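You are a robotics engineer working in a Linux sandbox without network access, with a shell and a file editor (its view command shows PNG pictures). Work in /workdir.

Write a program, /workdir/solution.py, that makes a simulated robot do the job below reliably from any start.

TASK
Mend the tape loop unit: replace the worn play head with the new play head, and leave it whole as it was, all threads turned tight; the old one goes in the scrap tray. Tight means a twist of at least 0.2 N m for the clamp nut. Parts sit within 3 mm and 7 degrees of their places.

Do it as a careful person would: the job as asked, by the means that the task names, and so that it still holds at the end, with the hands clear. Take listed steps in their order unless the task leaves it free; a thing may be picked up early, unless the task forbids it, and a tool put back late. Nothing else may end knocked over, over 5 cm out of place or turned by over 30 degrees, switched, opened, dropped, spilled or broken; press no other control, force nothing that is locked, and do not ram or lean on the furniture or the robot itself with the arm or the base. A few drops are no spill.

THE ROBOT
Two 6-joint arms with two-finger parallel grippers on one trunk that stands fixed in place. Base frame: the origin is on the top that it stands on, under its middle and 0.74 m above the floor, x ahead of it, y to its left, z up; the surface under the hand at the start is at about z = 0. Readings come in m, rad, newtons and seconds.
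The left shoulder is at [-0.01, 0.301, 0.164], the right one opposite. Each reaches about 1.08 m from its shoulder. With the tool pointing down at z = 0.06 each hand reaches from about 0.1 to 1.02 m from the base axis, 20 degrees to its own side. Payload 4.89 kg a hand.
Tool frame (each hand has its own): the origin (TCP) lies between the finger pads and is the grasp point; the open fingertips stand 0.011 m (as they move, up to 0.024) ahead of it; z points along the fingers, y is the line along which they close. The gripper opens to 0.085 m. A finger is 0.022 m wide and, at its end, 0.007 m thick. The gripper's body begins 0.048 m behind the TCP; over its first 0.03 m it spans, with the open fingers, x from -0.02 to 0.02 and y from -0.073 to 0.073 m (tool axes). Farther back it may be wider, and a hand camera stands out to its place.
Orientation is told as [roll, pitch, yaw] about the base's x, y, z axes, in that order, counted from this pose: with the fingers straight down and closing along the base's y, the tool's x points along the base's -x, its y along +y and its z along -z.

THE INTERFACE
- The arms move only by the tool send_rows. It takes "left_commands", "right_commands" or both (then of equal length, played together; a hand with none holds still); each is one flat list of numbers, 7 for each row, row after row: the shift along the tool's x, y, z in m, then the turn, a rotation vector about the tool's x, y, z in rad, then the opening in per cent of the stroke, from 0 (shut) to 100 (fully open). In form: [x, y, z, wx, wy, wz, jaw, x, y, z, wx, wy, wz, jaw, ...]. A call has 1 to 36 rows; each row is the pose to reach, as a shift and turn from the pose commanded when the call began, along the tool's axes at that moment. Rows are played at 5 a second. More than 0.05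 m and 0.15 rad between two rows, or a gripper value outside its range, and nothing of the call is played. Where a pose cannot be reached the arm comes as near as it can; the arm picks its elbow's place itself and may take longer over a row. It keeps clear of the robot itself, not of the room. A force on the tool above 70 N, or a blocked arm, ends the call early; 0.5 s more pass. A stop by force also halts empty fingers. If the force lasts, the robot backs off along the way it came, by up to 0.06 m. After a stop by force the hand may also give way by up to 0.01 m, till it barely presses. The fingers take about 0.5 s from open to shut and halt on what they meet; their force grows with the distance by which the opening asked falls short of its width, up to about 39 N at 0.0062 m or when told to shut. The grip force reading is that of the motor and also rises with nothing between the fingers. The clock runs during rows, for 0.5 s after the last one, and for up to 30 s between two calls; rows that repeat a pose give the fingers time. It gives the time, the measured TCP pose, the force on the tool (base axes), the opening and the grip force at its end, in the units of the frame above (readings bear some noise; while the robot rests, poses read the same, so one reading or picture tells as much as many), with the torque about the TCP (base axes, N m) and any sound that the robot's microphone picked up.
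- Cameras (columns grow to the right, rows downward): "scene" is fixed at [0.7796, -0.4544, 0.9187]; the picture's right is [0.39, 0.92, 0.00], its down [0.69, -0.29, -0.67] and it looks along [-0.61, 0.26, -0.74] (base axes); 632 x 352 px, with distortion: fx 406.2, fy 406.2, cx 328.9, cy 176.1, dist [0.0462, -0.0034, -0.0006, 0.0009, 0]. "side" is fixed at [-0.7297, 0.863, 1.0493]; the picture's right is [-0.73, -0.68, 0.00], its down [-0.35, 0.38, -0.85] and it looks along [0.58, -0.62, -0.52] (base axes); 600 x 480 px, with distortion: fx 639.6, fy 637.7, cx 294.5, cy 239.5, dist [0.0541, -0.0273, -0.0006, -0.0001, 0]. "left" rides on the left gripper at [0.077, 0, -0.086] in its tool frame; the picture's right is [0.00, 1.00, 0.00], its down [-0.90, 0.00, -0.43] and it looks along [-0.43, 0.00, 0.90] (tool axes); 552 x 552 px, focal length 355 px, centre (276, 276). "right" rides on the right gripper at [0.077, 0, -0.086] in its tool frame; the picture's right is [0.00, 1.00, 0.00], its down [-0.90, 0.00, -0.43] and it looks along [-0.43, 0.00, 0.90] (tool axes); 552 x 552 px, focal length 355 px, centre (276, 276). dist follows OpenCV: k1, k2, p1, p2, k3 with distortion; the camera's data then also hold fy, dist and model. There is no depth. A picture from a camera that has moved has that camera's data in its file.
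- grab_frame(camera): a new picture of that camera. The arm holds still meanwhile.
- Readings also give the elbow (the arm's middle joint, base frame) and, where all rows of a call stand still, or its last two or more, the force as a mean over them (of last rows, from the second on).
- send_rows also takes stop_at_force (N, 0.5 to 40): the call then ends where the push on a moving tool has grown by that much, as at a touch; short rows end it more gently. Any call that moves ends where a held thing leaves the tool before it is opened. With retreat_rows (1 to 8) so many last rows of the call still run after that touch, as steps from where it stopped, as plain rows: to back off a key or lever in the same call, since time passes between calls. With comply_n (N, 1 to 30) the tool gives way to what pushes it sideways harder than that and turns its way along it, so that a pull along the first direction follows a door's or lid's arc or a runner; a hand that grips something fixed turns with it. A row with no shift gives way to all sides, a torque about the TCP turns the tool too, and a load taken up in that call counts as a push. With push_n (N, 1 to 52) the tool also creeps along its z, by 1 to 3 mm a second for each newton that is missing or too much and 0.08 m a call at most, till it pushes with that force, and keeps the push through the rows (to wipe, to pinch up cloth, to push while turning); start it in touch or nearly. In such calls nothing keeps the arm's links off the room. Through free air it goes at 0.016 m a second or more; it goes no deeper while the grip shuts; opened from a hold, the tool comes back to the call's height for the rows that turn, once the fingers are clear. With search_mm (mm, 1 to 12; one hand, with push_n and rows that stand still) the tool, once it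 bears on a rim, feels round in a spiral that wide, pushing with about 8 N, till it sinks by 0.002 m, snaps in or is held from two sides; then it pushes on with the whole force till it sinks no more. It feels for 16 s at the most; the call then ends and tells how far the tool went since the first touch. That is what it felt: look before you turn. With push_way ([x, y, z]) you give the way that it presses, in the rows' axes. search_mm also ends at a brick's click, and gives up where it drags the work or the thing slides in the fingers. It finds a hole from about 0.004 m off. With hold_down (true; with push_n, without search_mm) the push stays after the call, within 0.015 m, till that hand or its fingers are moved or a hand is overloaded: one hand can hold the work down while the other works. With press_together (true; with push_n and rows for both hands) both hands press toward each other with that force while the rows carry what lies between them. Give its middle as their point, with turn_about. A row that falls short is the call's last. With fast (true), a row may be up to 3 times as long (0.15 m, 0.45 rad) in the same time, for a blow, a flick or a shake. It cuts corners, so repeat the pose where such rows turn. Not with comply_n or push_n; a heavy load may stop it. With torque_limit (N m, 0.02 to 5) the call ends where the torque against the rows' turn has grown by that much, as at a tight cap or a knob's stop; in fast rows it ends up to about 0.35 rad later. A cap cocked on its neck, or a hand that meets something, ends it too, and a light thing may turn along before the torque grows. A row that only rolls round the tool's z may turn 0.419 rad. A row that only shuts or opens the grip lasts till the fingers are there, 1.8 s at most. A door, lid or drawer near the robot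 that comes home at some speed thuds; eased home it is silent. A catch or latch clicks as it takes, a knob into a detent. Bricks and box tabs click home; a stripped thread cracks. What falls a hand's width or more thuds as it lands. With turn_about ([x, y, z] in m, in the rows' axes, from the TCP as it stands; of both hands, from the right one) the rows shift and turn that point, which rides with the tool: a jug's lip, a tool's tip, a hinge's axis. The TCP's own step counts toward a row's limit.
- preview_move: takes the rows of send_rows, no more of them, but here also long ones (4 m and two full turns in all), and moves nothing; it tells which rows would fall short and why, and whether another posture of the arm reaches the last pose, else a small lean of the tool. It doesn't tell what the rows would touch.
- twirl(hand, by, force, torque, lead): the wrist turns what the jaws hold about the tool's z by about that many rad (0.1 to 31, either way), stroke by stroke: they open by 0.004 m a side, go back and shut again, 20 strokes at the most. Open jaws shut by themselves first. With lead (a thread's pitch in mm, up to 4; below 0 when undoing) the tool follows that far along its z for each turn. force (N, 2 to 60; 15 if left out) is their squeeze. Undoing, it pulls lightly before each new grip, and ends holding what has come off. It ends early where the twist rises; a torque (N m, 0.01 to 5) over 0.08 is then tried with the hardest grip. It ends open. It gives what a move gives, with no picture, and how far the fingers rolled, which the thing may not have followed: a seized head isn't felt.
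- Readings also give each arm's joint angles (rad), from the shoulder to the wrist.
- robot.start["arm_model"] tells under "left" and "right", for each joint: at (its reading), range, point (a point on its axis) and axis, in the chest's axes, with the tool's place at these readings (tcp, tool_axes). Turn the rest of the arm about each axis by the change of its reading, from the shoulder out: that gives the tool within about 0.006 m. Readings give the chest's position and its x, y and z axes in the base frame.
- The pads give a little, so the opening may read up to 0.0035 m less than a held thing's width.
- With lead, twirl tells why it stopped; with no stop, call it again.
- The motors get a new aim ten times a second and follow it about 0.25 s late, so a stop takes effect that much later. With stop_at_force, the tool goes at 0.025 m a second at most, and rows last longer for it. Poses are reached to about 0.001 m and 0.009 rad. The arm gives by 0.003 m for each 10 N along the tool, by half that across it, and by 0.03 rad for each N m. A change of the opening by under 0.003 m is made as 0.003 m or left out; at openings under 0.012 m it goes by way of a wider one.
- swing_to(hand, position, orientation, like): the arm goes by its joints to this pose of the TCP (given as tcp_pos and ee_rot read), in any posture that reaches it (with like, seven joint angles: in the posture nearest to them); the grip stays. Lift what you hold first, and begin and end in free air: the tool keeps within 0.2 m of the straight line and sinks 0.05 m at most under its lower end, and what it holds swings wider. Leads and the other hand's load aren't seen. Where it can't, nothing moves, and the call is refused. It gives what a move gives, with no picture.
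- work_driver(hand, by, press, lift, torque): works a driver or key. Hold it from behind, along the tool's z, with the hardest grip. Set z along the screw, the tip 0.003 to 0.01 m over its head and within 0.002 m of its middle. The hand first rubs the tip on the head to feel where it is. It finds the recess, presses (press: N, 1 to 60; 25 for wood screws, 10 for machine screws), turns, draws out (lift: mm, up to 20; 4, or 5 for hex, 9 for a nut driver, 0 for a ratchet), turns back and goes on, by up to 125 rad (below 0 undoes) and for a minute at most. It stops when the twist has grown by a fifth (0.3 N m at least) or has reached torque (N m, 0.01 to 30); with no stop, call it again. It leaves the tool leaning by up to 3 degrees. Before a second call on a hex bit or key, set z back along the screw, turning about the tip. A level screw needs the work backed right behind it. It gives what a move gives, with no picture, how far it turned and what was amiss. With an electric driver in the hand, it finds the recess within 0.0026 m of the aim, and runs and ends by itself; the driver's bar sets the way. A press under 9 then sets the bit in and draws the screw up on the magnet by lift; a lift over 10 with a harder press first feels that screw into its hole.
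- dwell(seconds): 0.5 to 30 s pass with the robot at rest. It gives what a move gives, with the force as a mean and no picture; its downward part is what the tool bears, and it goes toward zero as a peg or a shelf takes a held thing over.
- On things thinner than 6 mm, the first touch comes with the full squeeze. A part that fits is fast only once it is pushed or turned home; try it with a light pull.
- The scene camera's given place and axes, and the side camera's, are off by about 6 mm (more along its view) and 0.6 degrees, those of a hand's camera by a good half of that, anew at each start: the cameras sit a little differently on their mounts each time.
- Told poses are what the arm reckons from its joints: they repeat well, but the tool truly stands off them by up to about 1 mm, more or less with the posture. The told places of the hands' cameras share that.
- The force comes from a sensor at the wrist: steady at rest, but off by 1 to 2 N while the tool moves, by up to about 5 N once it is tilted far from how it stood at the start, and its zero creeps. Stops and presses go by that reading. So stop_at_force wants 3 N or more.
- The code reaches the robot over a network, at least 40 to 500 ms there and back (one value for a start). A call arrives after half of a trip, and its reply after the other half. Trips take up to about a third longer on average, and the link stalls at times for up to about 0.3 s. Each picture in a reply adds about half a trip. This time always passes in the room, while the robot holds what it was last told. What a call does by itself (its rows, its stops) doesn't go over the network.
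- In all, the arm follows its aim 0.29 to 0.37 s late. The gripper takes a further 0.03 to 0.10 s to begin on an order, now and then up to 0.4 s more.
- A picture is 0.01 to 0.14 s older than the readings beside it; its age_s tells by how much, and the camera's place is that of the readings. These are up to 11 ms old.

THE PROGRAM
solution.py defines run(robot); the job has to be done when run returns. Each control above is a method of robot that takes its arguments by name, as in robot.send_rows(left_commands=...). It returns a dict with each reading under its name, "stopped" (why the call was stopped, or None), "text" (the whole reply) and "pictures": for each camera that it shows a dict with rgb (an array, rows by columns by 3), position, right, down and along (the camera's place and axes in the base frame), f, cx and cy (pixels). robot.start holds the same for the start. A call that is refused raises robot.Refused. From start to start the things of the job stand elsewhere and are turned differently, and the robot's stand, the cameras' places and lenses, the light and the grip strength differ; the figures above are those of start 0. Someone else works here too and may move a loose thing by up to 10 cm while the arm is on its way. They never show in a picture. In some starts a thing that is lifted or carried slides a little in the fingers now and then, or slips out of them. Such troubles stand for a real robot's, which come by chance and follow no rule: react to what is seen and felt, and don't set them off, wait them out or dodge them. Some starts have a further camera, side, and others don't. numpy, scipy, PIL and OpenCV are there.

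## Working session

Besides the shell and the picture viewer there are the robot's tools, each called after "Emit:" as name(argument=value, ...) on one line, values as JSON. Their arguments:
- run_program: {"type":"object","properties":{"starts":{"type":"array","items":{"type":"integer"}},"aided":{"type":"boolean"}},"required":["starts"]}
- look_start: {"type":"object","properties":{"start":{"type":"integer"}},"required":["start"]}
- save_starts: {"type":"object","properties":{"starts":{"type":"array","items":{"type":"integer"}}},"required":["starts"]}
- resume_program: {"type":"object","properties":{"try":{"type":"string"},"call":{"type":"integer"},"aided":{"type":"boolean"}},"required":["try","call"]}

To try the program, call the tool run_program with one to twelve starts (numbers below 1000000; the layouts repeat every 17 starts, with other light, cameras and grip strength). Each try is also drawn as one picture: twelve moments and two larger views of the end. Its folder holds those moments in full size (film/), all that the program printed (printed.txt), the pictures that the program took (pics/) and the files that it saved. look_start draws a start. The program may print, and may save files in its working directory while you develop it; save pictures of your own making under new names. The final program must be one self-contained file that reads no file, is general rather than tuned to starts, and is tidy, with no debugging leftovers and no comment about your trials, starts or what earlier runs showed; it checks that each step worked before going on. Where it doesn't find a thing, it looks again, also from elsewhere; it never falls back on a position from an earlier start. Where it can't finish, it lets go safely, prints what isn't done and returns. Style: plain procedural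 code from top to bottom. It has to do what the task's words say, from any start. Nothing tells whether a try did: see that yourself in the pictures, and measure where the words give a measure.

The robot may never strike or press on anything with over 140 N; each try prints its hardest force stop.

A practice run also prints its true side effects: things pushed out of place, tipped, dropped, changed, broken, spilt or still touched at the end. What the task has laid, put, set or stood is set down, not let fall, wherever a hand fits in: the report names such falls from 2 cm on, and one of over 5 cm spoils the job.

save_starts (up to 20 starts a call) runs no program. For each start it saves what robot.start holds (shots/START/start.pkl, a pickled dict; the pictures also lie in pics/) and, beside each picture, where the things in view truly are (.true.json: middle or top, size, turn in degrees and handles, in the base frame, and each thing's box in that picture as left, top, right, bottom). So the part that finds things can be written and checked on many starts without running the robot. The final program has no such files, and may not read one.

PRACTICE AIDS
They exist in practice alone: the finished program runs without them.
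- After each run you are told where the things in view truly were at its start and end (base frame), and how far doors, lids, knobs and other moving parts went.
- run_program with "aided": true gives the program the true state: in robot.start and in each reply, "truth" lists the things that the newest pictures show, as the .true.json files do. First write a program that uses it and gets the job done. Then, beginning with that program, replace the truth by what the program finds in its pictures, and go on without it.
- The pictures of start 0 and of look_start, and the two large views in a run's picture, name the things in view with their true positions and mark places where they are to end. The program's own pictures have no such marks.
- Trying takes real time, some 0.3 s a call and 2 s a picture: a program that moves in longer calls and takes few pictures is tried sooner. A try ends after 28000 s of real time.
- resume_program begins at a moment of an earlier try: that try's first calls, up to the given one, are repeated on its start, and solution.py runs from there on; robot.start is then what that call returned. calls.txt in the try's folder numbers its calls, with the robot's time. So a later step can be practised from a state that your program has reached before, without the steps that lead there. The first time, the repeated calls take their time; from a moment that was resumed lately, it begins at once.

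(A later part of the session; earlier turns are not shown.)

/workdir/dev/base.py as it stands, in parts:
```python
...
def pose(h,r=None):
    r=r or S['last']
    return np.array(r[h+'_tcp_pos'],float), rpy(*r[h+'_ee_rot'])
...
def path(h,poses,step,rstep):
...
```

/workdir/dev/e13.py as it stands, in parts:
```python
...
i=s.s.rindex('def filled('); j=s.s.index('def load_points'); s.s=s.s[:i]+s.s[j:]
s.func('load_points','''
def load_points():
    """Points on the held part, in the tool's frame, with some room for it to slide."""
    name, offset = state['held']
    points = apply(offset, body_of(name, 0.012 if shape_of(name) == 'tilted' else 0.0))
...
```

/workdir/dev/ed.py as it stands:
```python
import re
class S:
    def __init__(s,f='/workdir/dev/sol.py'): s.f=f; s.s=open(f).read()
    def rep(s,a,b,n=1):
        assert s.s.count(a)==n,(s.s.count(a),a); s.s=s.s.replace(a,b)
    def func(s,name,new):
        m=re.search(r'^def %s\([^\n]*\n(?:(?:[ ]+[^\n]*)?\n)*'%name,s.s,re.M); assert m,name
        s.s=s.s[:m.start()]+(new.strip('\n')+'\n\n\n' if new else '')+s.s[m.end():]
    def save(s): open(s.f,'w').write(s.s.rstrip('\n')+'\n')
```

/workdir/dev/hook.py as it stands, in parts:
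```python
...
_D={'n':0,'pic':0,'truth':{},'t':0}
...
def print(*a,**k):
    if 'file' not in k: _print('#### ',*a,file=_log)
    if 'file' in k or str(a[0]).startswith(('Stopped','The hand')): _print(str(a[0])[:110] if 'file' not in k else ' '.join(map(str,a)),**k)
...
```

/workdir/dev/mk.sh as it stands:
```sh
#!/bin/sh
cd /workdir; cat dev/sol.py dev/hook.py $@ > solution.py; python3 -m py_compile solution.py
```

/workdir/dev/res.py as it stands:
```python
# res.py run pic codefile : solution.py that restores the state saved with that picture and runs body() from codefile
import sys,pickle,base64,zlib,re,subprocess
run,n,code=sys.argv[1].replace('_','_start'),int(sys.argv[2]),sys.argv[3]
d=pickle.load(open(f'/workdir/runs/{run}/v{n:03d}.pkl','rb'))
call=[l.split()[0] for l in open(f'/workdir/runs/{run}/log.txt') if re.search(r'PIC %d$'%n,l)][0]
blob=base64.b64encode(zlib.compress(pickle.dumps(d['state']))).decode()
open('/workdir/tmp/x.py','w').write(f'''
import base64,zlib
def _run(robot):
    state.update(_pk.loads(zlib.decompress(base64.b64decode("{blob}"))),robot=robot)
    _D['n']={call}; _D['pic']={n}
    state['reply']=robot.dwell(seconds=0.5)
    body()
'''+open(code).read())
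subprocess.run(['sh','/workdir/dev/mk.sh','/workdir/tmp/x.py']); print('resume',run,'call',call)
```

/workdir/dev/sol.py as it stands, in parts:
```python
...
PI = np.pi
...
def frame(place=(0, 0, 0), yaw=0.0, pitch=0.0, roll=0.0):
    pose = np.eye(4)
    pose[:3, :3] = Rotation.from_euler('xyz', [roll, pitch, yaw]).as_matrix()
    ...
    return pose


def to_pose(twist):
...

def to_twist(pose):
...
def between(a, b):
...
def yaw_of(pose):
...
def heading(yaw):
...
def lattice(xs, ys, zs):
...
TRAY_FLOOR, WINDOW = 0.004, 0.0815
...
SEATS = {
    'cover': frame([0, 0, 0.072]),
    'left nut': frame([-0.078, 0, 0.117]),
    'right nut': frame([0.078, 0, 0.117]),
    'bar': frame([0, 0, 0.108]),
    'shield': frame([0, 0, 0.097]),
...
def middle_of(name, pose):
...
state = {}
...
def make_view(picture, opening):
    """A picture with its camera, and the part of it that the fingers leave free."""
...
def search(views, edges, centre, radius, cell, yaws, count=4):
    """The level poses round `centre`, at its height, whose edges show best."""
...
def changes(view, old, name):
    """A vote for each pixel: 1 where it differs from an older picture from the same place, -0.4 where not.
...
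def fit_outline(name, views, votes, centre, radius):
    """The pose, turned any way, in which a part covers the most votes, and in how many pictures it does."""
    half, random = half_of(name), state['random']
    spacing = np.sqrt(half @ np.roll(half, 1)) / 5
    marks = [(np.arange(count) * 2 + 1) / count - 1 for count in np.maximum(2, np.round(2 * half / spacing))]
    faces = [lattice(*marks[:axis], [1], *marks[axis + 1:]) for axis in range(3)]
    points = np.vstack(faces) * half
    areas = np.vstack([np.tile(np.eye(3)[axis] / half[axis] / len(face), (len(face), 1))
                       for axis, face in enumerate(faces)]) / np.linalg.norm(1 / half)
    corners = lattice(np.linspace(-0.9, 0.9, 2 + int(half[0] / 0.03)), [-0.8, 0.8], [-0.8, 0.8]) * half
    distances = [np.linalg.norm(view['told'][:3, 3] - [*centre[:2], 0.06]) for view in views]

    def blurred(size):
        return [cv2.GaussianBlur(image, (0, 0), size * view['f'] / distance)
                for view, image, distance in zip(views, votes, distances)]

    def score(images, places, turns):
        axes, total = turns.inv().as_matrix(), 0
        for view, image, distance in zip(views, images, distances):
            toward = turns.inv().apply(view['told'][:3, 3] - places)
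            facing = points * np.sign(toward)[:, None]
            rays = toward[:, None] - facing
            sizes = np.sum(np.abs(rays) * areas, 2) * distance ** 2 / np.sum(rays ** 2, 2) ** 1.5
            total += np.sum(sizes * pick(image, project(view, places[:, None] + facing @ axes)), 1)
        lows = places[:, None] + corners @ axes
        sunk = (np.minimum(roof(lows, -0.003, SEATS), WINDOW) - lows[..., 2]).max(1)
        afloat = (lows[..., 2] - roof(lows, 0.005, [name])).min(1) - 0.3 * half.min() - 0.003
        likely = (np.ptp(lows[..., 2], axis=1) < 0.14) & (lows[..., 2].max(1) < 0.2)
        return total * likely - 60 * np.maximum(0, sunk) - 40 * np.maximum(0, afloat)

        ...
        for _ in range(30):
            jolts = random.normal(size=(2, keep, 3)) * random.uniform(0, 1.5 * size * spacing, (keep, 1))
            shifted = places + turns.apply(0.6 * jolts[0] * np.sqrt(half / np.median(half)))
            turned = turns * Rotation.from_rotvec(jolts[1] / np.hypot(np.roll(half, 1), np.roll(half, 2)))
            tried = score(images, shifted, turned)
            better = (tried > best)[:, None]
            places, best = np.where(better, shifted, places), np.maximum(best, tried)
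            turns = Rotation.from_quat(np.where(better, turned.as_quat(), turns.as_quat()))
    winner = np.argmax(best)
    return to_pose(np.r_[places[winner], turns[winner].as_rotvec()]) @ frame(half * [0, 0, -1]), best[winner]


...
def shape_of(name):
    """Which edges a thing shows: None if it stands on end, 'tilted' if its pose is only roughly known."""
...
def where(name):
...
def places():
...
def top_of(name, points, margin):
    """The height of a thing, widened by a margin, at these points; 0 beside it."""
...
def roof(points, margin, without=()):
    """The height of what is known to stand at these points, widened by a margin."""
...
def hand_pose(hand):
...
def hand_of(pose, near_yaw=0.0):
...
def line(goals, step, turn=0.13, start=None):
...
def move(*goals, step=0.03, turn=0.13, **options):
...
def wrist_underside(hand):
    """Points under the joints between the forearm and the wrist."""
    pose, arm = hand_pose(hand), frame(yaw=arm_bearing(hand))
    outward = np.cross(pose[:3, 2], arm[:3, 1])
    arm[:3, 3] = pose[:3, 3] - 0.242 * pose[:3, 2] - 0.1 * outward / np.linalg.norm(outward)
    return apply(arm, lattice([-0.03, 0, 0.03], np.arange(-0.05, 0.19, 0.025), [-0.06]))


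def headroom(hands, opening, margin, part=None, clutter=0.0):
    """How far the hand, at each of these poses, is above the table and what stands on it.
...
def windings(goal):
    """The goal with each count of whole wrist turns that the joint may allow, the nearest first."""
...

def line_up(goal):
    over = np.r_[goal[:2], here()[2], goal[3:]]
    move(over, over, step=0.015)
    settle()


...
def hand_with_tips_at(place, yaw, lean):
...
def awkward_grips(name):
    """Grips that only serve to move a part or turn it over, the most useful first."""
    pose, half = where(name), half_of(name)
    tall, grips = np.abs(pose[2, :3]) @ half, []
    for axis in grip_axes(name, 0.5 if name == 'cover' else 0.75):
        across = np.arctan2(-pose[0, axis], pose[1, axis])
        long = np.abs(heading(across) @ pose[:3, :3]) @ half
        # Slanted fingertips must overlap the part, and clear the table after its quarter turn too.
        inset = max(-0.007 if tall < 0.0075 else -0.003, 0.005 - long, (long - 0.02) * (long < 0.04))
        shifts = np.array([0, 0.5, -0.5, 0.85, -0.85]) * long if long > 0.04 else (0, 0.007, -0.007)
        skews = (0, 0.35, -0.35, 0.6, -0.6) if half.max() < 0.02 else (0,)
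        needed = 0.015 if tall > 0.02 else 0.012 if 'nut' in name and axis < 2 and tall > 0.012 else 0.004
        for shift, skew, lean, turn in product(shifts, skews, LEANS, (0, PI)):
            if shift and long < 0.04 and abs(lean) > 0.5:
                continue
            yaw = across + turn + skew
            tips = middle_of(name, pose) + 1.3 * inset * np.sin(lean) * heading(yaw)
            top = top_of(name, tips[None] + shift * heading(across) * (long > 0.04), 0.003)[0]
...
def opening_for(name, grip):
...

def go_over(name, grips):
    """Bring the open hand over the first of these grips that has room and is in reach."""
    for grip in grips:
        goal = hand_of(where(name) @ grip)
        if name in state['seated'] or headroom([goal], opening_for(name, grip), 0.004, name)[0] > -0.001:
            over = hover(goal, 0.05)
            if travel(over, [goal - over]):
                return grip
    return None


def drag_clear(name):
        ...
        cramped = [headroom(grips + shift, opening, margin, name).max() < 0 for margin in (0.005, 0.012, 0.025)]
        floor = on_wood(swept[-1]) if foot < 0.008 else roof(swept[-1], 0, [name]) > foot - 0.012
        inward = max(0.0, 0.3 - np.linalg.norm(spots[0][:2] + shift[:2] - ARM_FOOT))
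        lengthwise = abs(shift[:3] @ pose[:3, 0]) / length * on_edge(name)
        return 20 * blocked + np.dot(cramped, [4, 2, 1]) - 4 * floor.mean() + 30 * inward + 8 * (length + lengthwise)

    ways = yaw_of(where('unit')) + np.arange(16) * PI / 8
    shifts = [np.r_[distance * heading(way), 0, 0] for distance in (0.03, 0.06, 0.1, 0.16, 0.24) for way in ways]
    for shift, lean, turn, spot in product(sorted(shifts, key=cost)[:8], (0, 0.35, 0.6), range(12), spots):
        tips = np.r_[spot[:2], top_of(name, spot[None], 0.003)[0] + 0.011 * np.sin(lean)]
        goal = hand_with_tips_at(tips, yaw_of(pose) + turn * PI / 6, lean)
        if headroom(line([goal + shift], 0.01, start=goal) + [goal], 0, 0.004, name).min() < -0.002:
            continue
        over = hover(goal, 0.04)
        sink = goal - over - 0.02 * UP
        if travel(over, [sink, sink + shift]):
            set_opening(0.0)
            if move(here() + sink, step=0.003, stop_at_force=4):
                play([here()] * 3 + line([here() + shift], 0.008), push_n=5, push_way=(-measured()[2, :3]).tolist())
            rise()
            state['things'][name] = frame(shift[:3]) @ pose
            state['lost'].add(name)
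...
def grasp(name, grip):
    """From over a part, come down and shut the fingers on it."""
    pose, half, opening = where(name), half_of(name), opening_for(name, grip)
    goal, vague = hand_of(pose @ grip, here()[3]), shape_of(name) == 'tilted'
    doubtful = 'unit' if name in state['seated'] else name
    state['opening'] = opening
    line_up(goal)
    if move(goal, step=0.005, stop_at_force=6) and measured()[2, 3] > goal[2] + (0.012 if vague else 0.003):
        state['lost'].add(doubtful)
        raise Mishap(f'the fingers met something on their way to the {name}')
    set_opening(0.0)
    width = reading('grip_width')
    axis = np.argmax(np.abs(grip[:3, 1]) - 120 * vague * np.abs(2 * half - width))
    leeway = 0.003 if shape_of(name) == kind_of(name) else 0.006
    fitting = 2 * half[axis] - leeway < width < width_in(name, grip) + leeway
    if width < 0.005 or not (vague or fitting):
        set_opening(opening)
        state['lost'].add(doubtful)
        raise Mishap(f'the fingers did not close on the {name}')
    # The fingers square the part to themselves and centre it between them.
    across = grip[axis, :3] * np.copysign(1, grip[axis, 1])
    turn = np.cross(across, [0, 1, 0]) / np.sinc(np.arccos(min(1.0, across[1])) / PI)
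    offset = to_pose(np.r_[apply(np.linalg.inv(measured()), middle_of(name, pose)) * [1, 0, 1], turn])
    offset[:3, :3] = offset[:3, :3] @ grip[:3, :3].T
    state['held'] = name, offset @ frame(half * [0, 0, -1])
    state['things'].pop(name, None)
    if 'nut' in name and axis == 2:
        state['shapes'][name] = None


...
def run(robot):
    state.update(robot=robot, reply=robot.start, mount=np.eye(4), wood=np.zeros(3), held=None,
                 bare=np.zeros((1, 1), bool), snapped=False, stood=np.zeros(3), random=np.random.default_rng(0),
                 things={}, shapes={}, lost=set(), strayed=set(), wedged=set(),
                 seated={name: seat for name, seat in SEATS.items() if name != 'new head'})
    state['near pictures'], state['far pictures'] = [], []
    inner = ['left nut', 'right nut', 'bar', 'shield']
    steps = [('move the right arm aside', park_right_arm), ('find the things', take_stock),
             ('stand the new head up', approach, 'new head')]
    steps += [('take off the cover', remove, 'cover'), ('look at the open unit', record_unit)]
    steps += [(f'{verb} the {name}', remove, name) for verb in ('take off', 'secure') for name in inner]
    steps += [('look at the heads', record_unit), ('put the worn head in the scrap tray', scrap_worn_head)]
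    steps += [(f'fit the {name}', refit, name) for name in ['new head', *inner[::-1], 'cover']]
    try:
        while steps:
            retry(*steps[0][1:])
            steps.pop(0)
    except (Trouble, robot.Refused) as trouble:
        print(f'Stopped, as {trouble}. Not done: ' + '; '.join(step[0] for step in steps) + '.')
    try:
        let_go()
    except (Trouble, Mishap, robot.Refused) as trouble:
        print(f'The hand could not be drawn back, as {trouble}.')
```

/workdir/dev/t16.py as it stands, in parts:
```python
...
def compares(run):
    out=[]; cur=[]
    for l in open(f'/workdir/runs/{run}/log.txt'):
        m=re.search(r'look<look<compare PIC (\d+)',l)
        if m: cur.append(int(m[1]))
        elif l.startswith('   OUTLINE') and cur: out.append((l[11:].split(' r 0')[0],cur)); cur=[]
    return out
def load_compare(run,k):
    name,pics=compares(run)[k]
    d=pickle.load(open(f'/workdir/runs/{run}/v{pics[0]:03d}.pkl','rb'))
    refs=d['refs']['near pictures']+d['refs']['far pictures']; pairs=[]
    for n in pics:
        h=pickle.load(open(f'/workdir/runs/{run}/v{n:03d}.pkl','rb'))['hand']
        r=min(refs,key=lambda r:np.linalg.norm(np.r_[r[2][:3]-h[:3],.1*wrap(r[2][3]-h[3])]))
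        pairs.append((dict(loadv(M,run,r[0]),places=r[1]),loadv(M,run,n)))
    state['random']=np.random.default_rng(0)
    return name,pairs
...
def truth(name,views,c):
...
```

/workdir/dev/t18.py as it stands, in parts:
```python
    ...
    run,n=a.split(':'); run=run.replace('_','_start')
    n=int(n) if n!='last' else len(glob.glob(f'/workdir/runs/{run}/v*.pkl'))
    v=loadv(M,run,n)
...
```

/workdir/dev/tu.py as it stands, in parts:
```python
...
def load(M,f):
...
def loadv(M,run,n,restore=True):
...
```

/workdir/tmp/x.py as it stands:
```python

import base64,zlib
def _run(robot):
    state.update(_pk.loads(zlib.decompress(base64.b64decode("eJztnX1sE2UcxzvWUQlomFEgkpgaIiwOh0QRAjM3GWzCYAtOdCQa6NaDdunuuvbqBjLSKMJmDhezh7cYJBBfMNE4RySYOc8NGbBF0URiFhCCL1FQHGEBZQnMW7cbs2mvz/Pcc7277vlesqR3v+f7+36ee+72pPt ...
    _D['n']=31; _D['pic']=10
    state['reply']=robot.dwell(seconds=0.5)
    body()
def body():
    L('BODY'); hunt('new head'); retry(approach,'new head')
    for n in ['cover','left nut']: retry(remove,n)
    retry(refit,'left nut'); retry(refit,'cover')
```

View /workdir/tmp/m.png

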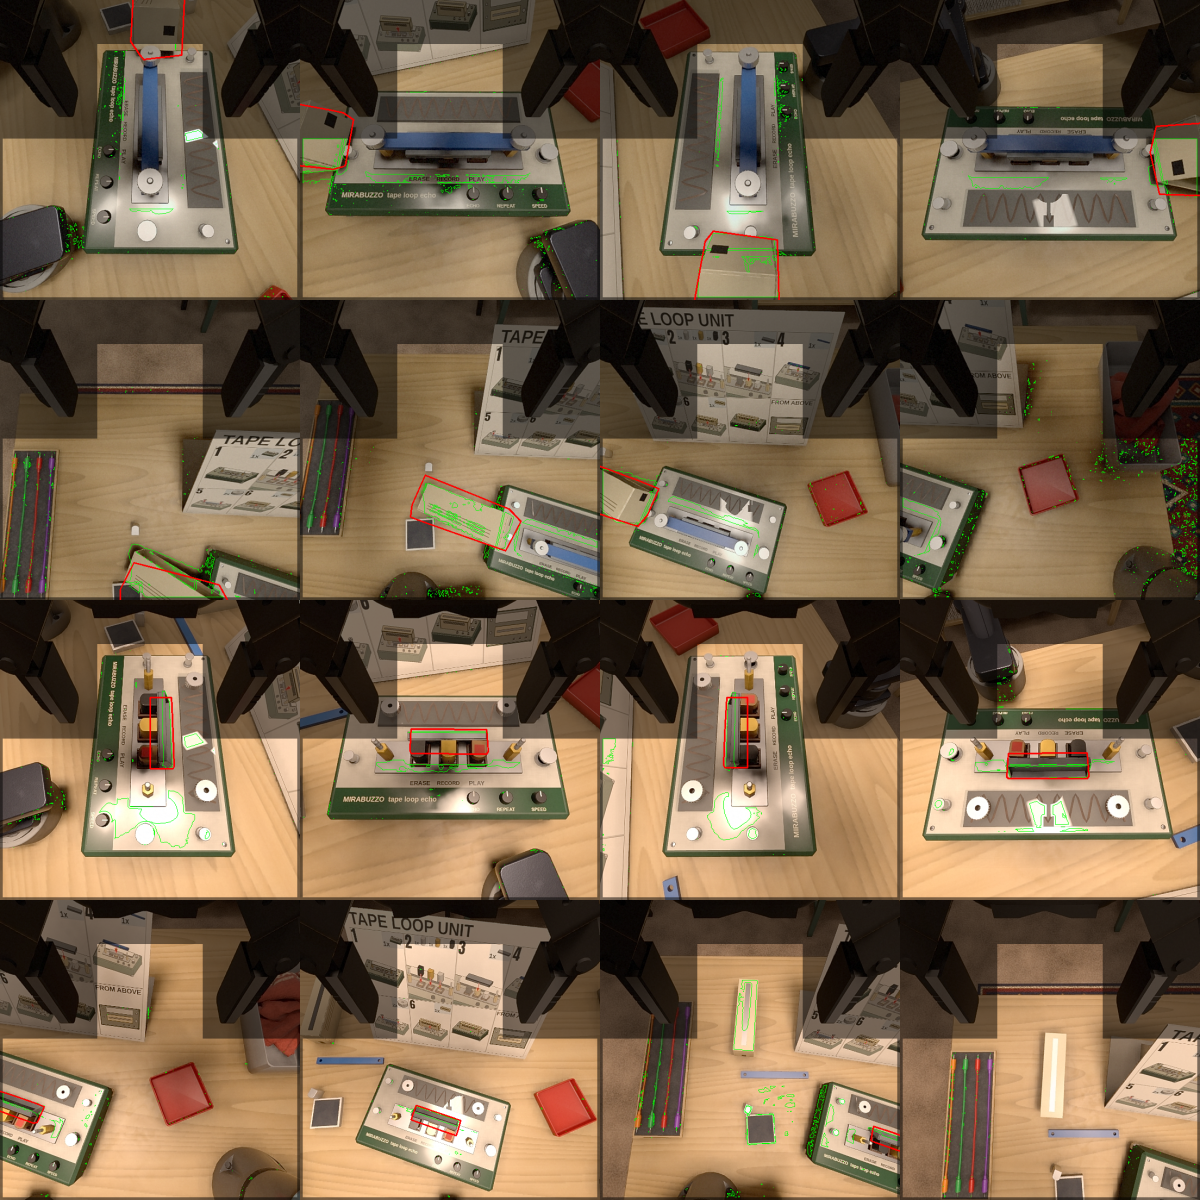

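```bash
cd /workdir/dev; cp sol.py sol_033.py; cat > e31.py <<'E'
from ed import *
s=S()
s.rep("corners = lattice(np.linspace(-0.9, 0.9, 2 + int(half[0] / 0.03)), [-0.8, 0.8], [-0.8, 0.8]) * half",
"""corners = lattice(np.linspace(-0.9, 0.9, 2 + int(half[0] / 0.012)), [-0.8, 0.8], [-0.8, 0.8]) * half
    # A long part has to rest on something on either side of its middle.
    ends = [way * corners[:, 0] > -0.0125 for way in (1, -1)]""")
s.rep("sunk = (np.minimum(roof(lows, -0.003, SEATS), WINDOW) - lows[..., 2]).max(1)",
"sunk = (np.minimum(roof(lows, -0.003, SEATS), max(WINDOW, SEATS[name][2, 3])) - lows[..., 2]).max(1)")
s.rep("afloat = (lows[..., 2] - roof(lows, 0.005, [name])).min(1) - 0.3 * half.min() - 0.003",
"""gaps = lows[..., 2] - roof(lows, 0.005, [name]) - 0.3 * half.min() - 0.003
        afloat = np.max([gaps[:, end].min(1) for end in ends], 0)""")
s.save()
E
python3 e31.py
cat > t27.py <<'E'
# regression of fit_outline: t27.py module runs
import sys,importlib; mod=sys.argv[1]; sys.modules['sol']=importlib.import_module(mod)
from t16 import *
for run in sorted(os.path.basename(r) for p in sys.argv[2:] for r in glob.glob('/workdir/runs/%s_*'%p)):
    last_name=None
    for k in range(len(compares(run))):
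        name,pairs=load_compare(run,k); views=[v for _,v in pairs]; last=state['things'][name][:3,3]*[1,1,0]
        for key,val in (('strayed',set()),('wedged',set())): state.setdefault(key,val)
        t0=time.time(); pose,q=fit_outline(name,views,[changes(v,o,name) for o,v in pairs],last,.2); c=middle_of(name,pose); t=truth(name,views,c)
        print(f'{run[:3]}_{run[9:]}:{k} {name.replace(" ","_")} {q:.2f} {np.degrees(np.arccos(abs(pose[2,2]))):.0f}',*(c*1000).round().astype(int),*(((np.array(t['centre'])*1000).round().astype(int).tolist()+[t['tilt']]) if t else ['-']*4),'%.1f'%(time.time()-t0),flush=True)
E
export OMP_NUM_THREADS=1 OPENBLAS_NUM_THREADS=1; cp sol.py sol_new.py; (python3 t27.py sol_033 027 033 > ../tmp/old.txt 2>&1 &) ; timeout 570 python3 t27.py sol_new 027 033 > ../tmp/new.txt 2>&1; wc -l ../tmp/old.txt ../tmp/new.txt
```

```text
  92 ../tmp/old.txt
  92 ../tmp/new.txt
 184 total
```

```bash
cd /workdir/dev; cat > cmp.py <<'E'
import numpy as np
a=[l.split() for l in open('../tmp/old.txt')]; b=[l.split() for l in open('../tmp/new.txt')]
for x,y in zip(a,b):
    p,q=np.array(x[4:7],float),np.array(y[4:7],float)
    if np.linalg.norm(p-q)>3 or abs(float(x[3])-float(y[3]))>15 and 'nut' not in x[1]:
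        e=lambda p,r:(p-np.array(r[7:10],float)).astype(int).tolist() if r[7]!='-' else p.astype(int).tolist()
        print(x[0],x[1],'old',x[2],x[3],e(p,x),'new',y[2],y[3],e(q,y),'true tilt',y[10])
print(np.mean([float(x[-1]) for x in a]),np.mean([float(x[-1]) for x in b]))
E
python3 cmp.py
```

```text
027_1:0 cover old 3.23 85 [7, 2, -2] new 3.24 86 [5, 1, 4] true tilt 36
027_1:1 cover old 3.03 9 [10, 4, 13] new 3.02 75 [4, 0, 3] true tilt 32
027_1:2 cover old 3.28 9 [9, 5, 7] new 3.28 10 [11, 4, 17] true tilt 36
027_1:3 cover old 3.23 7 [12, 3, 9] new 3.21 76 [5, 0, -1] true tilt 36
027_1:4 cover old 3.42 8 [11, 6, 9] new 3.40 6 [13, 4, -8] true tilt 39
027_15:0 cover old 4.54 17 [-2, 3, 18] new 4.52 17 [1, 1, 9] true tilt 8
027_15:5 shield old 2.89 14 [-3, 0, 0] new 2.90 42 [-3, -1, 0] true tilt 27
027_15:9 cover old 2.14 62 [-2, -7, 17] new 2.14 63 [-1, -5, 9] true tilt 90
027_15:10 cover old 1.93 75 [-2, -2, 8] new 1.94 76 [0, -2, 5] true tilt 90
027_2:1 cover old 3.36 66 [3, -2, 11] new 3.38 65 [3, 3, 11] true tilt 0
027_3:5 bar old -0.00 65 [63, -3, 10] new -0.00 71 [10, -20, 2] true tilt 0
027_4:0 cover old -0.00 46 [10, -62, 49] new -0.00 53 [-1, -72, 53] true tilt 0
033_0:0 cover old 3.50 87 [16, 5, 25] new 3.35 83 [10, 5, -3] true tilt 30
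033_0:1 cover old 1.81 55 [1, 7, 9] new 1.81 54 [0, 6, 5] true tilt 0
033_0:7 cover old 2.41 74 [7, 8, 7] new 2.41 73 [6, 6, 4] true tilt 90
033_0:8 cover old 0.31 39 [3, 5, 13] new 0.32 35 [1, 2, 7] true tilt 0
033_10:0 cover old 3.22 71 [2, -6, 39] new 3.04 68 [2, -4, 1] true tilt 90
033_10:1 cover old 3.30 69 [2, -6, 38] new 3.12 73 [1, -3, 1] true tilt 90
033_10:2 cover old 3.16 71 [1, -7, 41] new 3.01 76 [2, -2, 0] true tilt 90
033_10:3 cover old 3.22 74 [4, -1, 38] new 3.02 34 [4, -2, 4] true tilt 90
033_10:4 cover old 5.26 73 [2, -1, 46] new 4.82 86 [-1, 0, -3] true tilt 90
033_10:5 cover old 3.26 73 [3, -7, 43] new 3.07 35 [3, -1, 4] true tilt 90
033_10:6 cover old 4.41 73 [2, -3, 52] new 4.02 81 [2, -1, -3] true tilt 90
033_10:7 cover old 3.35 70 [3, -8, 39] new 3.18 33 [3, -4, 5] true tilt 90
033_10:8 cover old 5.34 68 [0, -5, 35] new 4.96 86 [0, -2, -2] true tilt 90
033_13:1 cover old 3.87 78 [0, 0, 20] new 3.85 62 [1, 0, 7] true tilt 0
033_13:8 shield old 4.67 14 [-2, 2, 2] new 4.68 13 [-1, 0, -1] true tilt 176
033_14:7 shield old 0.08 18 [-7, -1, 12] new 0.08 9 [-6, -2, 2] true tilt 0
033_14:8 bar old 1.14 46 [-2, -7, 14] new 1.13 43 [-3, -3, 5] true tilt 180
033_14:9 cover old 0.92 39 [8, 2, 12] new 0.92 38 [5, 5, 8] true tilt 0
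033_5:2 shield old 2.23 12 [-4, 2, -7] new 2.20 72 [2, -1, -2] true tilt 109
033_8:3 shield old 0.91 30 [7, -6, 24] new 0.90 34 [1, -2, 8] true tilt 0
3.2021739130434783 3.6391304347826083
```

```bash
cd /workdir; cat > solution.py <<'E'
import cv2, numpy as np
def run(robot):
    s=robot.start
    print(s['left_tcp_pos'],s['left_joint angles'])
    d=np.array([np.sin(.79),0,np.cos(.79)])*0.003
    r=robot.send_rows(left_commands=[0,0,0,0,0,0,53])
    for c in s['arm_model'] and ('scene','side') if 'arm_model' in s else ('scene','side'):
        try: cv2.imwrite('c_%s.png'%c,robot.grab_frame(camera=c)['pictures'][c]['rgb'][:,:,::-1])
        except robot.Refused as e: print(e)
E
```

```text
(no output)
```

Emit:
resume_program(try="033_start11", call=371, aided=true)

```text
start 11: the program ran to its end; ended at 698 s after 3 calls; force stops 0; side effects: none; picture: runs/034_start11/film.png
truly, at the start (base frame, m): tape loop unit middle [0.198, 0.034, 0.066], turned -89.0 degrees; new play head middle [0.29, 0.335, 0.011], turned 82.0 degrees; head cover middle [0.186, 0.033, 0.105], turned -89.0 degrees; echo scrap top [0.243, -0.311, 0.004], turned -115.0 degrees; echo leaflet middle [0.493, -0.051, 0.133], turned -107.0 degrees; red kids t-shirt middle [0.452, -0.518, 0.044], its own corners (two of the hem, then the upper outer ends) [[0.446, -0.458, 0.01], [0.46, -0.519, 0.006], [0.349, -0.561, 0.005], [0.534, -0.471, 0.005]], the middle of its top edge [0.422, -0.563, 0.009], 16% lying open; scrap tray middle [0.243, -0.311, 0.011], turned -115.0 degrees; purple mini plug middle [0.549, 0.507, 0.014], turned -90.0 degrees
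truly, at the end (base frame, m): tape loop unit middle [0.198, 0.034, 0.066], turned -89.0 degrees; erase head middle [0.185, 0.069, 0.091], turned -89.0 degrees; record head middle [0.186, 0.033, 0.091], turned -89.0 degrees; new play head middle [0.35, 0.295, 0.015], turned 90.0 degrees; head shield middle [0.364, 0.175, 0.006], turned -180.0 degrees; clamp bar middle [0.397, 0.235, 0.005], turned 179.0 degrees; clamp nut middle [0.251, 0.113, 0.088], turned -114.0 degrees; clamp nut middle [0.253, -0.043, 0.088], turned -35.0 degrees; head cover middle [0.381, 0.43, 0.033], turned 0.0 degrees; worn play head middle [0.186, -0.003, 0.091], turned -89.0 degrees; echo scrap top [0.243, -0.311, 0.004], turned -115.0 degrees; spare head pad middle [0.229, 0.337, 0.006], turned -96.0 degrees; echo leaflet middle [0.493, -0.051, 0.133], turned -107.0 degrees; purple mini lead middle [0.395, 0.507, 0.011]; purple mini plug middle [0.242, 0.507, 0.014], turned 90.0 degrees; red mini lead middle [0.395, 0.539, 0.011]
[0.3889, 0.1749, 0.0437] [0.522, 0.482, 0.0, 2.695, 3.892, 1.934, -2.751]
```

```bash
cd /workdir; ls runs/034_start11; python3 -c "
import cv2,numpy as np
a=cv2.imread('runs/034_start11/c_scene.png'); b=cv2.imread('runs/034_start11/c_side.png')
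print(a.shape, None if b is None else b.shape)
ims=[cv2.resize(x,None,fx=700/x.shape[1],fy=700/x.shape[1],interpolation=cv2.INTER_CUBIC) for x in (a,b) if x is not None]
h=max(i.shape[0] for i in ims); ims=[np.pad(i,((0,h-i.shape[0]),(0,0),(0,0))) for i in ims]
cv2.imwrite('tmp/m.png',(255*(np.hstack(ims)/255)**.6).astype(np.uint8))"; cp dev/sol_030.py solution.py
```

```text
c_scene.png
c_side.png
calls.txt
film
film.png
pics
printed.txt
solution.py
(352, 632, 3) (480, 600, 3)
```

View /workdir/tmp/m.png

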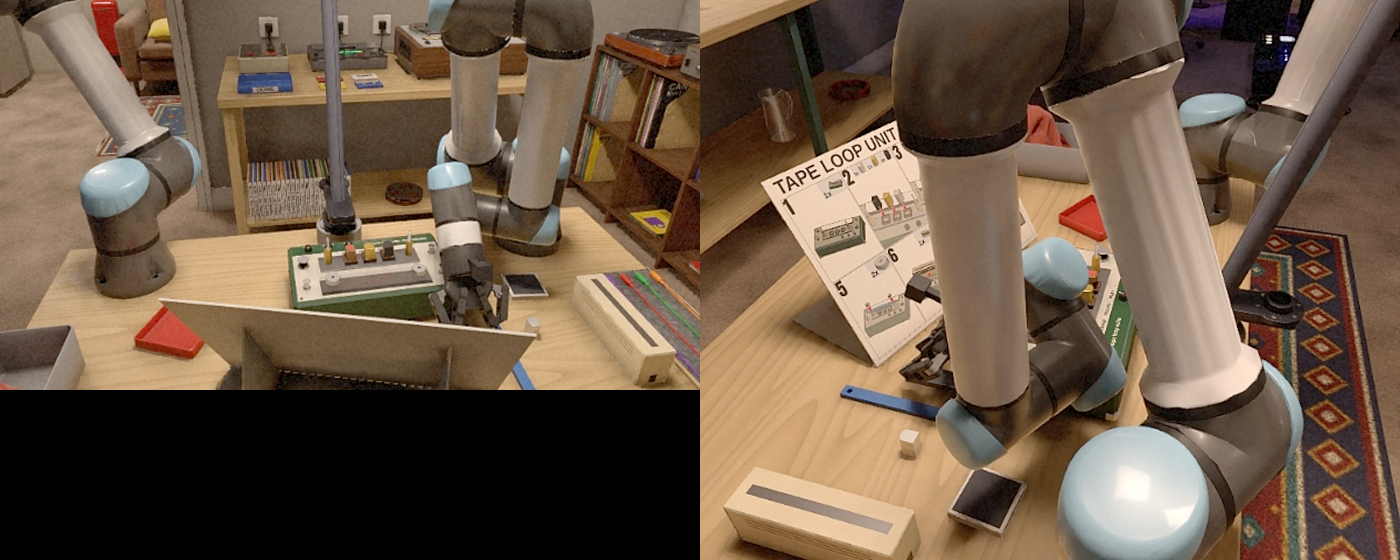

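```bash
cd /workdir/dev; cat > e32.py <<'E'
from ed import *
s=S()
s.rep("lattice([-0.03, 0, 0.03], np.arange(-0.05, 0.19, 0.025), [-0.06])","lattice(np.arange(-0.04, 0.07, 0.02), np.arange(-0.05, 0.19, 0.02), [-0.06])")
s.rep("""    winner = np.argmax(best)
    return to_pose(np.r_[places[winner], turns[winner].as_rotvec()]) @ frame(half * [0, 0, -1]), best[winner]
""","""    # A box looks the same after a half turn about any of its axes; the least turn is the likeliest.
    winner = np.argmax(best)
    alike = turns[winner] * Rotation.from_rotvec(PI * np.eye(4, 3))
    turn = max(alike, key=lambda turn: np.sum(turn.as_matrix() * where(name)[:3, :3]))
    return to_pose(np.r_[places[winner], turn.as_rotvec()]) @ frame(half * [0, 0, -1]), best[winner]
""")
s.rep("else (0, 0.007, -0.007)","else (0, 0.007, -0.007, 0.01, -0.01)")
s.rep("""        if name in state['seated'] or headroom([goal], opening_for(name, grip), 0.004, name)[0] > -0.001:
""","""        if name in state['seated'] or (headroom([goal], opening_for(name, grip), 0.004, name)[0] > -0.001
                                       and not failed_before(goal)):
""")
s.rep('''def go_over(name, grips):''','''def failed_before(goal):
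    steps = [to_twist(between(hand_pose(miss), hand_pose(goal))) for miss in state['misses']]
    return any(np.linalg.norm(step[:3]) < 0.012 and np.linalg.norm(step[3:]) < 0.25 for step in steps)


def go_over(name, grips):''')
s.rep("""    line_up(goal)
    if move(goal, step=0.005, stop_at_force=6) and""","""    state['misses'].append(goal)
    line_up(goal)
    if move(goal, step=0.005, stop_at_force=6) and""")
s.rep("""    # The fingers square the part to themselves""","""    state['misses'] = []
    # The fingers square the part to themselves""")
s.rep("things={}, shapes={}, lost=set(), strayed=set(), wedged=set(),","things={}, shapes={}, lost=set(), strayed=set(), wedged=set(), misses=[],")
s.rep("""    for shift, lean, turn, spot in product(sorted(shifts, key=cost)[:8], (0, 0.35, 0.6), range(12), spots):
        tips = np.r_[spot[:2], top_of(name, spot[None], 0.003)[0] + 0.011 * np.sin(lean)]
        goal = hand_with_tips_at(tips, yaw_of(pose) + turn * PI / 6, lean)
        if headroom(line([goal + shift], 0.01, start=goal) + [goal], 0, 0.004, name).min() < -0.002:
            continue
""","""    tops = [np.r_[spot[:2], top_of(name, spot[None], 0.003)[0]] for spot in spots]
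    sides = [np.zeros(3)] + [0.008 * heading(way) for way in ways[::4]]
    presses = np.array([hand_with_tips_at(top + side + [0, 0, 0.011 * np.sin(lean)], yaw_of(pose) + turn * PI / 6, lean)
                        for side, lean, turn, top in product(sides, (0, 0.35, 0.6), range(12), tops)])
    for shift, goal in product(sorted(shifts, key=cost)[:8], presses[headroom(presses, 0, 0.004, name) > -0.002]):
        if headroom(line([goal + shift], 0.01, start=goal), 0, 0.004, name).min() < -0.002:
            continue
""")
s.save()
E
python3 e32.py; sed -i 's/wedged=set(),$/wedged=set(), misses=[],/' headtest.py; sed -i "s/robot=robot)$/robot=robot); state.setdefault('misses',[])/" res.py; grep -n "misses" res.py sol.py | head -20; cat ../tmp/b*.py 2>/dev/null | head -30; ls ../tmp/*.py
```

```text
res.py:10:    state.update(_pk.loads(zlib.decompress(base64.b64decode("{blob}"))),robot=robot); state.setdefault('misses',[])
sol.py:305:    def misses(x, traces):
sol.py:314:        miss = misses(x, traces)
sol.py:315:        slopes = np.column_stack([(misses(x + 0.01 * e, traces) - miss) / 0.01 for e in np.eye(12)])
sol.py:1142:    steps = [to_twist(between(hand_pose(miss), hand_pose(goal))) for miss in state['misses']]
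sol.py:1278:    state['misses'].append(goal)
sol.py:1292:    state['misses'] = []
sol.py:1592:                 things={}, shapes={}, lost=set(), strayed=set(), wedged=set(), misses=[],
def _run(robot):
    state.update(robot=robot, reply=robot.start, mount=np.eye(4), wood=np.zeros(3), held=None,
                 bare=np.zeros((1, 1), bool),
                 snapped=False, stood=np.zeros(3), things={}, shapes={}, lost=set(),
                 seated={name: seat for name, seat in SEATS.items() if name != 'new head'})
    retry(park_right_arm); retry(take_stock); retry(remove,'cover')
    def trial(name,step,lift):
        L('REF',name); look_round_unit()
        _DR['plan']=(name,drop_at_lift(lambda:_DR['z0']) if lift else drop_on_way(_over_unit))
        try: step(); L('NODROP')
        except Trouble as t:
            L('TROUBLE',t)
            if state['held']: release(None)
            if 'slipped' not in str(t): rise(); return False
            rise(); move(here()+0.05*UP)
            state['things'].pop(name,None); state['lost'].discard(name)
            L('AFTER',name); look_round_unit()
            t=_true(name,state['stood'])
            if t:
                c=between(where('unit'),frame(t['centre']))[:3,3]
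                L('RESULT',name,'lift' if lift else 'way',_r(c,d=0),'yaw %.0f'%np.degrees(wrap(np.radians(t['yaw'])-yaw_of(where('unit')))),'tilt',t['tilt'])
                L('CLOSE'); look_at(np.array(t['centre']),0.22,(0,0.9,-0.9))
        return True
    for name in ['left nut','right nut','bar','shield']:
        if (name=='bar' and _rng.random()<.45) or (name=='shield' and _rng.random()<.25): retry(remove,name)
        elif not trial(name,lambda:remove(name),_rng.random()<.35): break
    else: trial('worn head',scrap_worn_head,_rng.random()<.35)
    trial('cover',lambda:fit_in('cover'),False)
../tmp/b.py
../tmp/x.py
```

```bash
cd /workdir/dev; cat > res2.py <<'E'
# res2.py run k 'code' : resume right before the k-th compare of a run, with the kept pictures embedded
import sys,pickle,base64,zlib,re,subprocess,cv2
sys.argv,args=sys.argv[:1],sys.argv[1:]
from t16 import compares
run,k,code=args[0].replace('_','_start'),int(args[1]),args[2]
name,pics=compares(run)[k]; n=pics[0]
L=lambda n:pickle.load(open(f'/workdir/runs/{run}/v{n:03d}.pkl','rb'))
d=L(n)
call=[l.split()[0] for l in open(f'/workdir/runs/{run}/log.txt') if re.search(r'PIC %d$'%n,l)][0]
refs={key:[(cv2.imencode('.jpg',cv2.imread(f'/workdir/runs/{run}/v{m:03d}.png'),[cv2.IMWRITE_JPEG_QUALITY,96])[1].tobytes(),L(m)['pic'],L(m)['width'],pl,h,m) for m,pl,h in v] for key,v in d['refs'].items()}
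blob=base64.b64encode(zlib.compress(pickle.dumps((d['state'],refs)))).decode()
open('/workdir/tmp/x.py','w').write(f'''
import base64,zlib
def _run(robot):
    st,refs=_pk.loads(zlib.decompress(base64.b64decode("{blob}")))
    state.update(st,robot=robot); state.setdefault('misses',[])
    for key,v in refs.items(): state[key]=[dict(make_view(dict(p,rgb=cv2.imdecode(np.frombuffer(j,np.uint8),1)[:,:,::-1]),w),places=pl,hand=h,n=m) for j,p,w,pl,h,m in v]
    _D['n']={call}; _D['pic']={n}
    state['reply']=robot.dwell(seconds=0.5)
    try: {code}
    except Trouble as e: print('Stopped',e)
''')
subprocess.run(['sh','/workdir/dev/mk.sh','/workdir/tmp/x.py']); print('resume',run,'call',call,name)
E
python3 res2.py 033_5 2 "retry(remove,'shield'); retry(approach,'shield')"; ls -la ../solution.py
```

```text
resume 033_start5 call 290 shield
-rw-r--r-- 1 agent agent 1311434 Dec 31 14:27 ../solution.py
```

Emit:
resume_program(try="033_start5", call=290, aided=true)

```text
start 5: the program ran to its end; ended at 821 s after 124 calls; force stops 0; side effects: none; picture: runs/035_start5/film.png
truly, at the start (base frame, m): tape loop unit middle [0.215, 0.029, 0.066], turned -108.0 degrees; new play head middle [0.279, 0.333, 0.015], turned -112.0 degrees; head cover middle [0.203, 0.033, 0.105], turned -108.0 degrees; echo scrap top [0.247, -0.288, 0.004], turned -69.0 degrees; red kids t-shirt middle [0.452, -0.518, 0.044], its own corners (two of the hem, then the upper outer ends) [[0.446, -0.458, 0.01], [0.46, -0.519, 0.006], [0.349, -0.561, 0.005], [0.534, -0.471, 0.005]], the middle of its top edge [0.422, -0.563, 0.009], 16% lying open; echo leaflet middle [0.495, -0.013, 0.133], turned -98.0 degrees; merch bin middle [0.44, -0.513, 0.043], turned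 -90.0 degrees
truly, at the end (base frame, m): tape loop unit middle [0.215, 0.029, 0.066], turned -108.0 degrees; erase head middle [0.214, 0.067, 0.091], turned -108.0 degrees; record head middle [0.203, 0.033, 0.091], turned -108.0 degrees; new play head middle [0.279, 0.333, 0.015], turned -112.0 degrees; head shield middle [0.38, 0.46, 0.006], turned -180.0 degrees; clamp bar middle [0.366, 0.264, 0.005], turned -90.0 degrees; clamp nut middle [0.29, 0.087, 0.088], turned -159.0 degrees; clamp nut middle [0.242, -0.062, 0.088], turned -44.0 degrees; head cover middle [0.515, 0.34, 0.033], turned -3.0 degrees; worn play head middle [0.192, -0.001, 0.091], turned -111.0 degrees; echo scrap top [0.247, -0.288, 0.004], turned -69.0 degrees; purple mini lead middle [0.395, 0.507, 0.011]; red mini lead middle [0.395, 0.539, 0.011]; left lead board middle [0.395, 0.555, 0.004], turned -90.0 degrees; green mini lead middle [0.395, 0.571, 0.011]; purple mini plug middle [0.242, 0.507, 0.014], turned 90.0 degrees
```

```bash
cd /workdir; r=$(ls -d runs/* | tail -1); echo $r; grep -E "OUTLINE|FIND|####|PROBE|push_n|MOVED|Error|release<" $r/log.txt | cut -c1-170; cd dev; python3 res2.py 033_8 4 "retry(approach,'right nut')"
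```

```text
runs/035_start5
   OUTLINE shield r 0.2 q 2.21 [225.0, 27.0, 89.0] tilt 72  5.0s
   FIND shield r 0.032 q 0.00 shield [0.0, 0.0, 0.0] -0.0 ERR [-223.0, -28.0] 18.0 tilt 109 0.2s
   !!MOVED head shield [0.223, 0.028, 0.092] -108.0 109 -> [0.227, 0.026, 0.091] -108.0 94
####  Trying again, as the shield slipped out of the fingers.
   OUTLINE shield r 0.2 q 1.65 [555.0, 436.0, 14.0] tilt 34 ERR [-2.0, -1.0, 8.0] tilt 180 2.7s
   FIND shield r 0.032 q 0.87 shield [557.4, 437.4, 0.0] 165.0 ERR [0.4, 0.4] 0.0 tilt 180 0.2s
   FIND shield r 0.11 q 0.88 shield [557.4, 437.4, 0.0] 165.0 ERR [0.4, 0.4] 0.0 tilt 180 0.1s
   PROBE shield True/t180
387 t764 set_opening<release<lay_down 1  [590.2, 480.5, 66.9] [-0.7, -1.57] F [-1.9, 1.3, 0.4] T 0.18 w 42.8  
401 t800 set_opening<release<lay_down 1  [396.7, 459.6, 24.3] [-0.78, -3.14] F [-1.0, 1.2, 0.8] T 0.13 w 43.2  
   FIND shield r 0.11 q 0.85 shield [380.1, 460.3, 0.0] -0.2 ERR [0.1, 0.3] -0.2 tilt 0 0.1s
   PROBE shield False/t0
   FIND shield r 0.11 q 0.87 shield [380.1, 460.5, 0.0] -0.2 ERR [0.1, 0.5] -0.2 tilt 0 0.1s
   FIND shield r 0.11 q 0.90 shield [380.3, 460.5, 0.0] -0.3 ERR [0.3, 0.5] -0.3 tilt 0 0.1s
resume 033_start8 call 543 right nut
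```

Emit:
resume_program(try="033_start8", call=543, aided=true)

```text
start 8: the program ran to its end; ended at 1101 s after 34 calls; force stops 0; side effects: none; picture: runs/036_start8/film.png
truly, at the start (base frame, m): tape loop unit middle [0.164, 0.074, 0.066], turned -92.0 degrees; new play head middle [0.212, 0.44, 0.015], turned -89.0 degrees; head cover middle [0.152, 0.075, 0.105], turned -92.0 degrees; echo scrap top [0.242, -0.183, 0.004], turned -97.0 degrees; echo leaflet middle [0.469, 0.064, 0.133], turned -74.0 degrees; purple mini plug middle [0.549, 0.607, 0.014], turned -90.0 degrees; spare head pad middle [0.23, 0.39, 0.006], turned -90.0 degrees; purple mini lead middle [0.395, 0.607, 0.011]; red mini plug middle [0.549, 0.639, 0.014], turned -90.0 degrees; red mini lead middle [0.395, 0.639, 0.011]; green mini plug middle [0.549, 0.671, 0.014], turned -90.0 degrees; left lead board middle [0.395, 0.655, 0.004], turned -90.0 degrees
truly, at the end (base frame, m): tape loop unit middle [0.164, 0.074, 0.066], turned -92.0 degrees; erase head middle [0.153, 0.11, 0.091], turned -92.0 degrees; record head middle [0.152, 0.074, 0.091], turned -92.0 degrees; new play head middle [0.151, 0.038, 0.091], turned -92.0 degrees; head shield middle [0.151, 0.074, 0.103], turned 88.0 degrees; clamp bar middle [0.151, 0.074, 0.113], turned -92.0 degrees; clamp nut middle [0.22, 0.151, 0.088], turned -59.0 degrees; clamp nut middle [0.258, -0.002, 0.013], turned -92.0 degrees; head cover middle [0.486, 0.475, 0.033], turned -45.0 degrees; worn play head middle [0.242, -0.189, 0.019], turned -7.0 degrees; echo scrap top [0.242, -0.183, 0.004], turned -97.0 degrees; scrap tray middle [0.242, -0.183, 0.011], turned -97.0 degrees; echo leaflet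 middle [0.469, 0.064, 0.133], turned -74.0 degrees; spare head pad middle [0.23, 0.39, 0.006], turned -90.0 degrees
Stopped
```

```bash
cd /workdir; r=$(ls -d runs/* | tail -1); echo $r; grep -E "OUTLINE|FIND|####|PROBE|push_n|MOVED|Error|release<|grasp<" $r/log.txt | cut -c1-170; cd dev; python3 res2.py 033_10 0 "retry(remove,'cover'); retry(approach,'cover')"
```

```text
runs/036_start8
   OUTLINE right nut r 0.2 q 1.32 [257.0, 1.0, 16.0] tilt 73 ERR [-1.0, 3.0, 3.0] tilt 90 4.1s
   FIND right nut r 0.019 q 0.08 nut [248.9, 12.1, 72.0] 96.4 ERR [-9.1, 14.1] 8.4 tilt 90 0.1s
####  Stopped the hand cannot get at the right nut
resume 033_start10 call 69 cover
```

```bash
cd /workdir/dev; cat > t28.py <<'E'
from tu import *
import sol as M
from sol import *
run=sys.argv[1].replace('_','_start'); name=sys.argv[2]
n=int(sorted(glob.glob(f'/workdir/runs/{run}/v*.pkl'))[-1][-7:-4]); v=loadv(M,run,n); state.setdefault('misses',[])
pose=where(name); print(between(where('unit'),pose), middle_of(name,between(where('unit'),pose))*1000, shape_of(name)); print('leaflet',between(where('unit'),where('leaflet'))[:3,3])
t0=time.time(); g=awkward_grips(name); print(len(g),'grips',time.time()-t0)
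for grip in g[:10]:
    h=hand_of(pose@grip); print(h,headroom([h],opening_for(name,grip),0.004,name),windings(h)!=[])
m=middle_of(name,pose); top=np.r_[m[:2],top_of(name,m[None],0.003)[0]]; yu=yaw_of(where('unit'))
for off in (0,.008,.012):
  for lean in (0,.35,.6):
    hs=np.array([hand_with_tips_at(top+off*heading(yu+PI/2)+[0,0,0.011*np.sin(lean)],yu+t*PI/6,lean) for t in range(12)])
    print(off,lean,(headroom(hs,0,0.004,name)*1000).round())
E
python3 t28.py 036_8 "right nut"; grep -c preview ../runs/036_start8/log.txt
```

```text
[[-0.99  0.04 -0.14  0.07]
 [-0.15 -0.29  0.95  0.1 ]
 [ 0.    0.96  0.3   0.01]
 [ 0.    0.    0.    1.  ]] [ 70.12 108.22  15.73] tilted
leaflet [0.   0.32 0.  ]
0 grips 1.3286473751068115
0 0 [-42. -42. -42. -42. -42. -42. -42. -42. -42. -42. -42. -42.]
0 0.35 [-42. -38. -38. -35. -38. -38. -42. -42. -42. -42. -42. -42.]
0 0.6 [-42. -42. -36. -32. -36. -42. -42. -42. -42. -42. -42. -42.]
0.008 0 [-18. -42. -42. -42. -42. -42. -18. -42. -42. -42. -42. -42.]
0.008 0.35 [-20. -35. -35. -35. -35. -35. -20. -42. -42. -42. -42. -42.]
0.008 0.6 [-22. -30. -30. -46. -40. -30. -22. -42. -42. -22. -42. -42.]
0.012 0 [-11. -18. -18.  30. -18. -18. -11. -18. -18.  30. -18. -18.]
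0.012 0.35 [-14.  -5.   5.  30.   5.  -5. -14. -20. -20. -20. -20. -20.]
0.012 0.6 [-14.  -5. -18. -54. -47. -34. -20. -22. -22. -22. -22. -22.]
0
```

```bash
cd /workdir/dev; cat > e33.py <<'E'
from ed import *
s=S()
s.rep("[0.008 * heading(way) for way in ways[::4]]","[side * heading(way) for side in (0.007, 0.0125) for way in ways[::4]]")
s.rep("else (0, 0.007, -0.007, 0.01, -0.01)","else (0, 0.007, -0.007)")
s.save()
E
python3 e33.py; python3 res2.py 033_8 4 "retry(approach,'right nut')"
```

```text
resume 033_start8 call 543 right nut
```

Emit:
resume_program(try="033_start8", call=543, aided=true)

```text
start 8: the program ran to its end; ended at 2266 s after 628 calls; force stops 0; side effects: none; picture: runs/037_start8/film.png
truly, at the start (base frame, m): tape loop unit middle [0.164, 0.074, 0.066], turned -92.0 degrees; new play head middle [0.212, 0.44, 0.015], turned -89.0 degrees; head cover middle [0.152, 0.075, 0.105], turned -92.0 degrees; echo scrap top [0.242, -0.183, 0.004], turned -97.0 degrees; echo leaflet middle [0.469, 0.064, 0.133], turned -74.0 degrees; purple mini plug middle [0.549, 0.607, 0.014], turned -90.0 degrees; spare head pad middle [0.23, 0.39, 0.006], turned -90.0 degrees; purple mini lead middle [0.395, 0.607, 0.011]; red mini plug middle [0.549, 0.639, 0.014], turned -90.0 degrees; red mini lead middle [0.395, 0.639, 0.011]; green mini plug middle [0.549, 0.671, 0.014], turned -90.0 degrees; left lead board middle [0.395, 0.655, 0.004], turned -90.0 degrees
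truly, at the end (base frame, m): tape loop unit middle [0.164, 0.074, 0.066], turned -92.0 degrees; head shield middle [0.151, 0.074, 0.103], turned 88.0 degrees; clamp bar middle [0.151, 0.074, 0.113], turned -92.0 degrees; clamp nut middle [0.22, 0.151, 0.088], turned -59.0 degrees; clamp nut middle [0.279, -0.008, 0.007], turned -120.0 degrees; head cover middle [0.486, 0.475, 0.033], turned -45.0 degrees; worn play head middle [0.242, -0.189, 0.019], turned -7.0 degrees; echo scrap top [0.242, -0.183, 0.004], turned -97.0 degrees; echo leaflet middle [0.469, 0.064, 0.133], turned -74.0 degrees; scrap tray middle [0.242, -0.183, 0.011], turned -97.0 degrees; spare head pad middle [0.23, 0.39, 0.006], turned -90.0 degrees; merch bin middle [0.44, -0.413, 0.043], turned -90.0 degrees
Stopped
```

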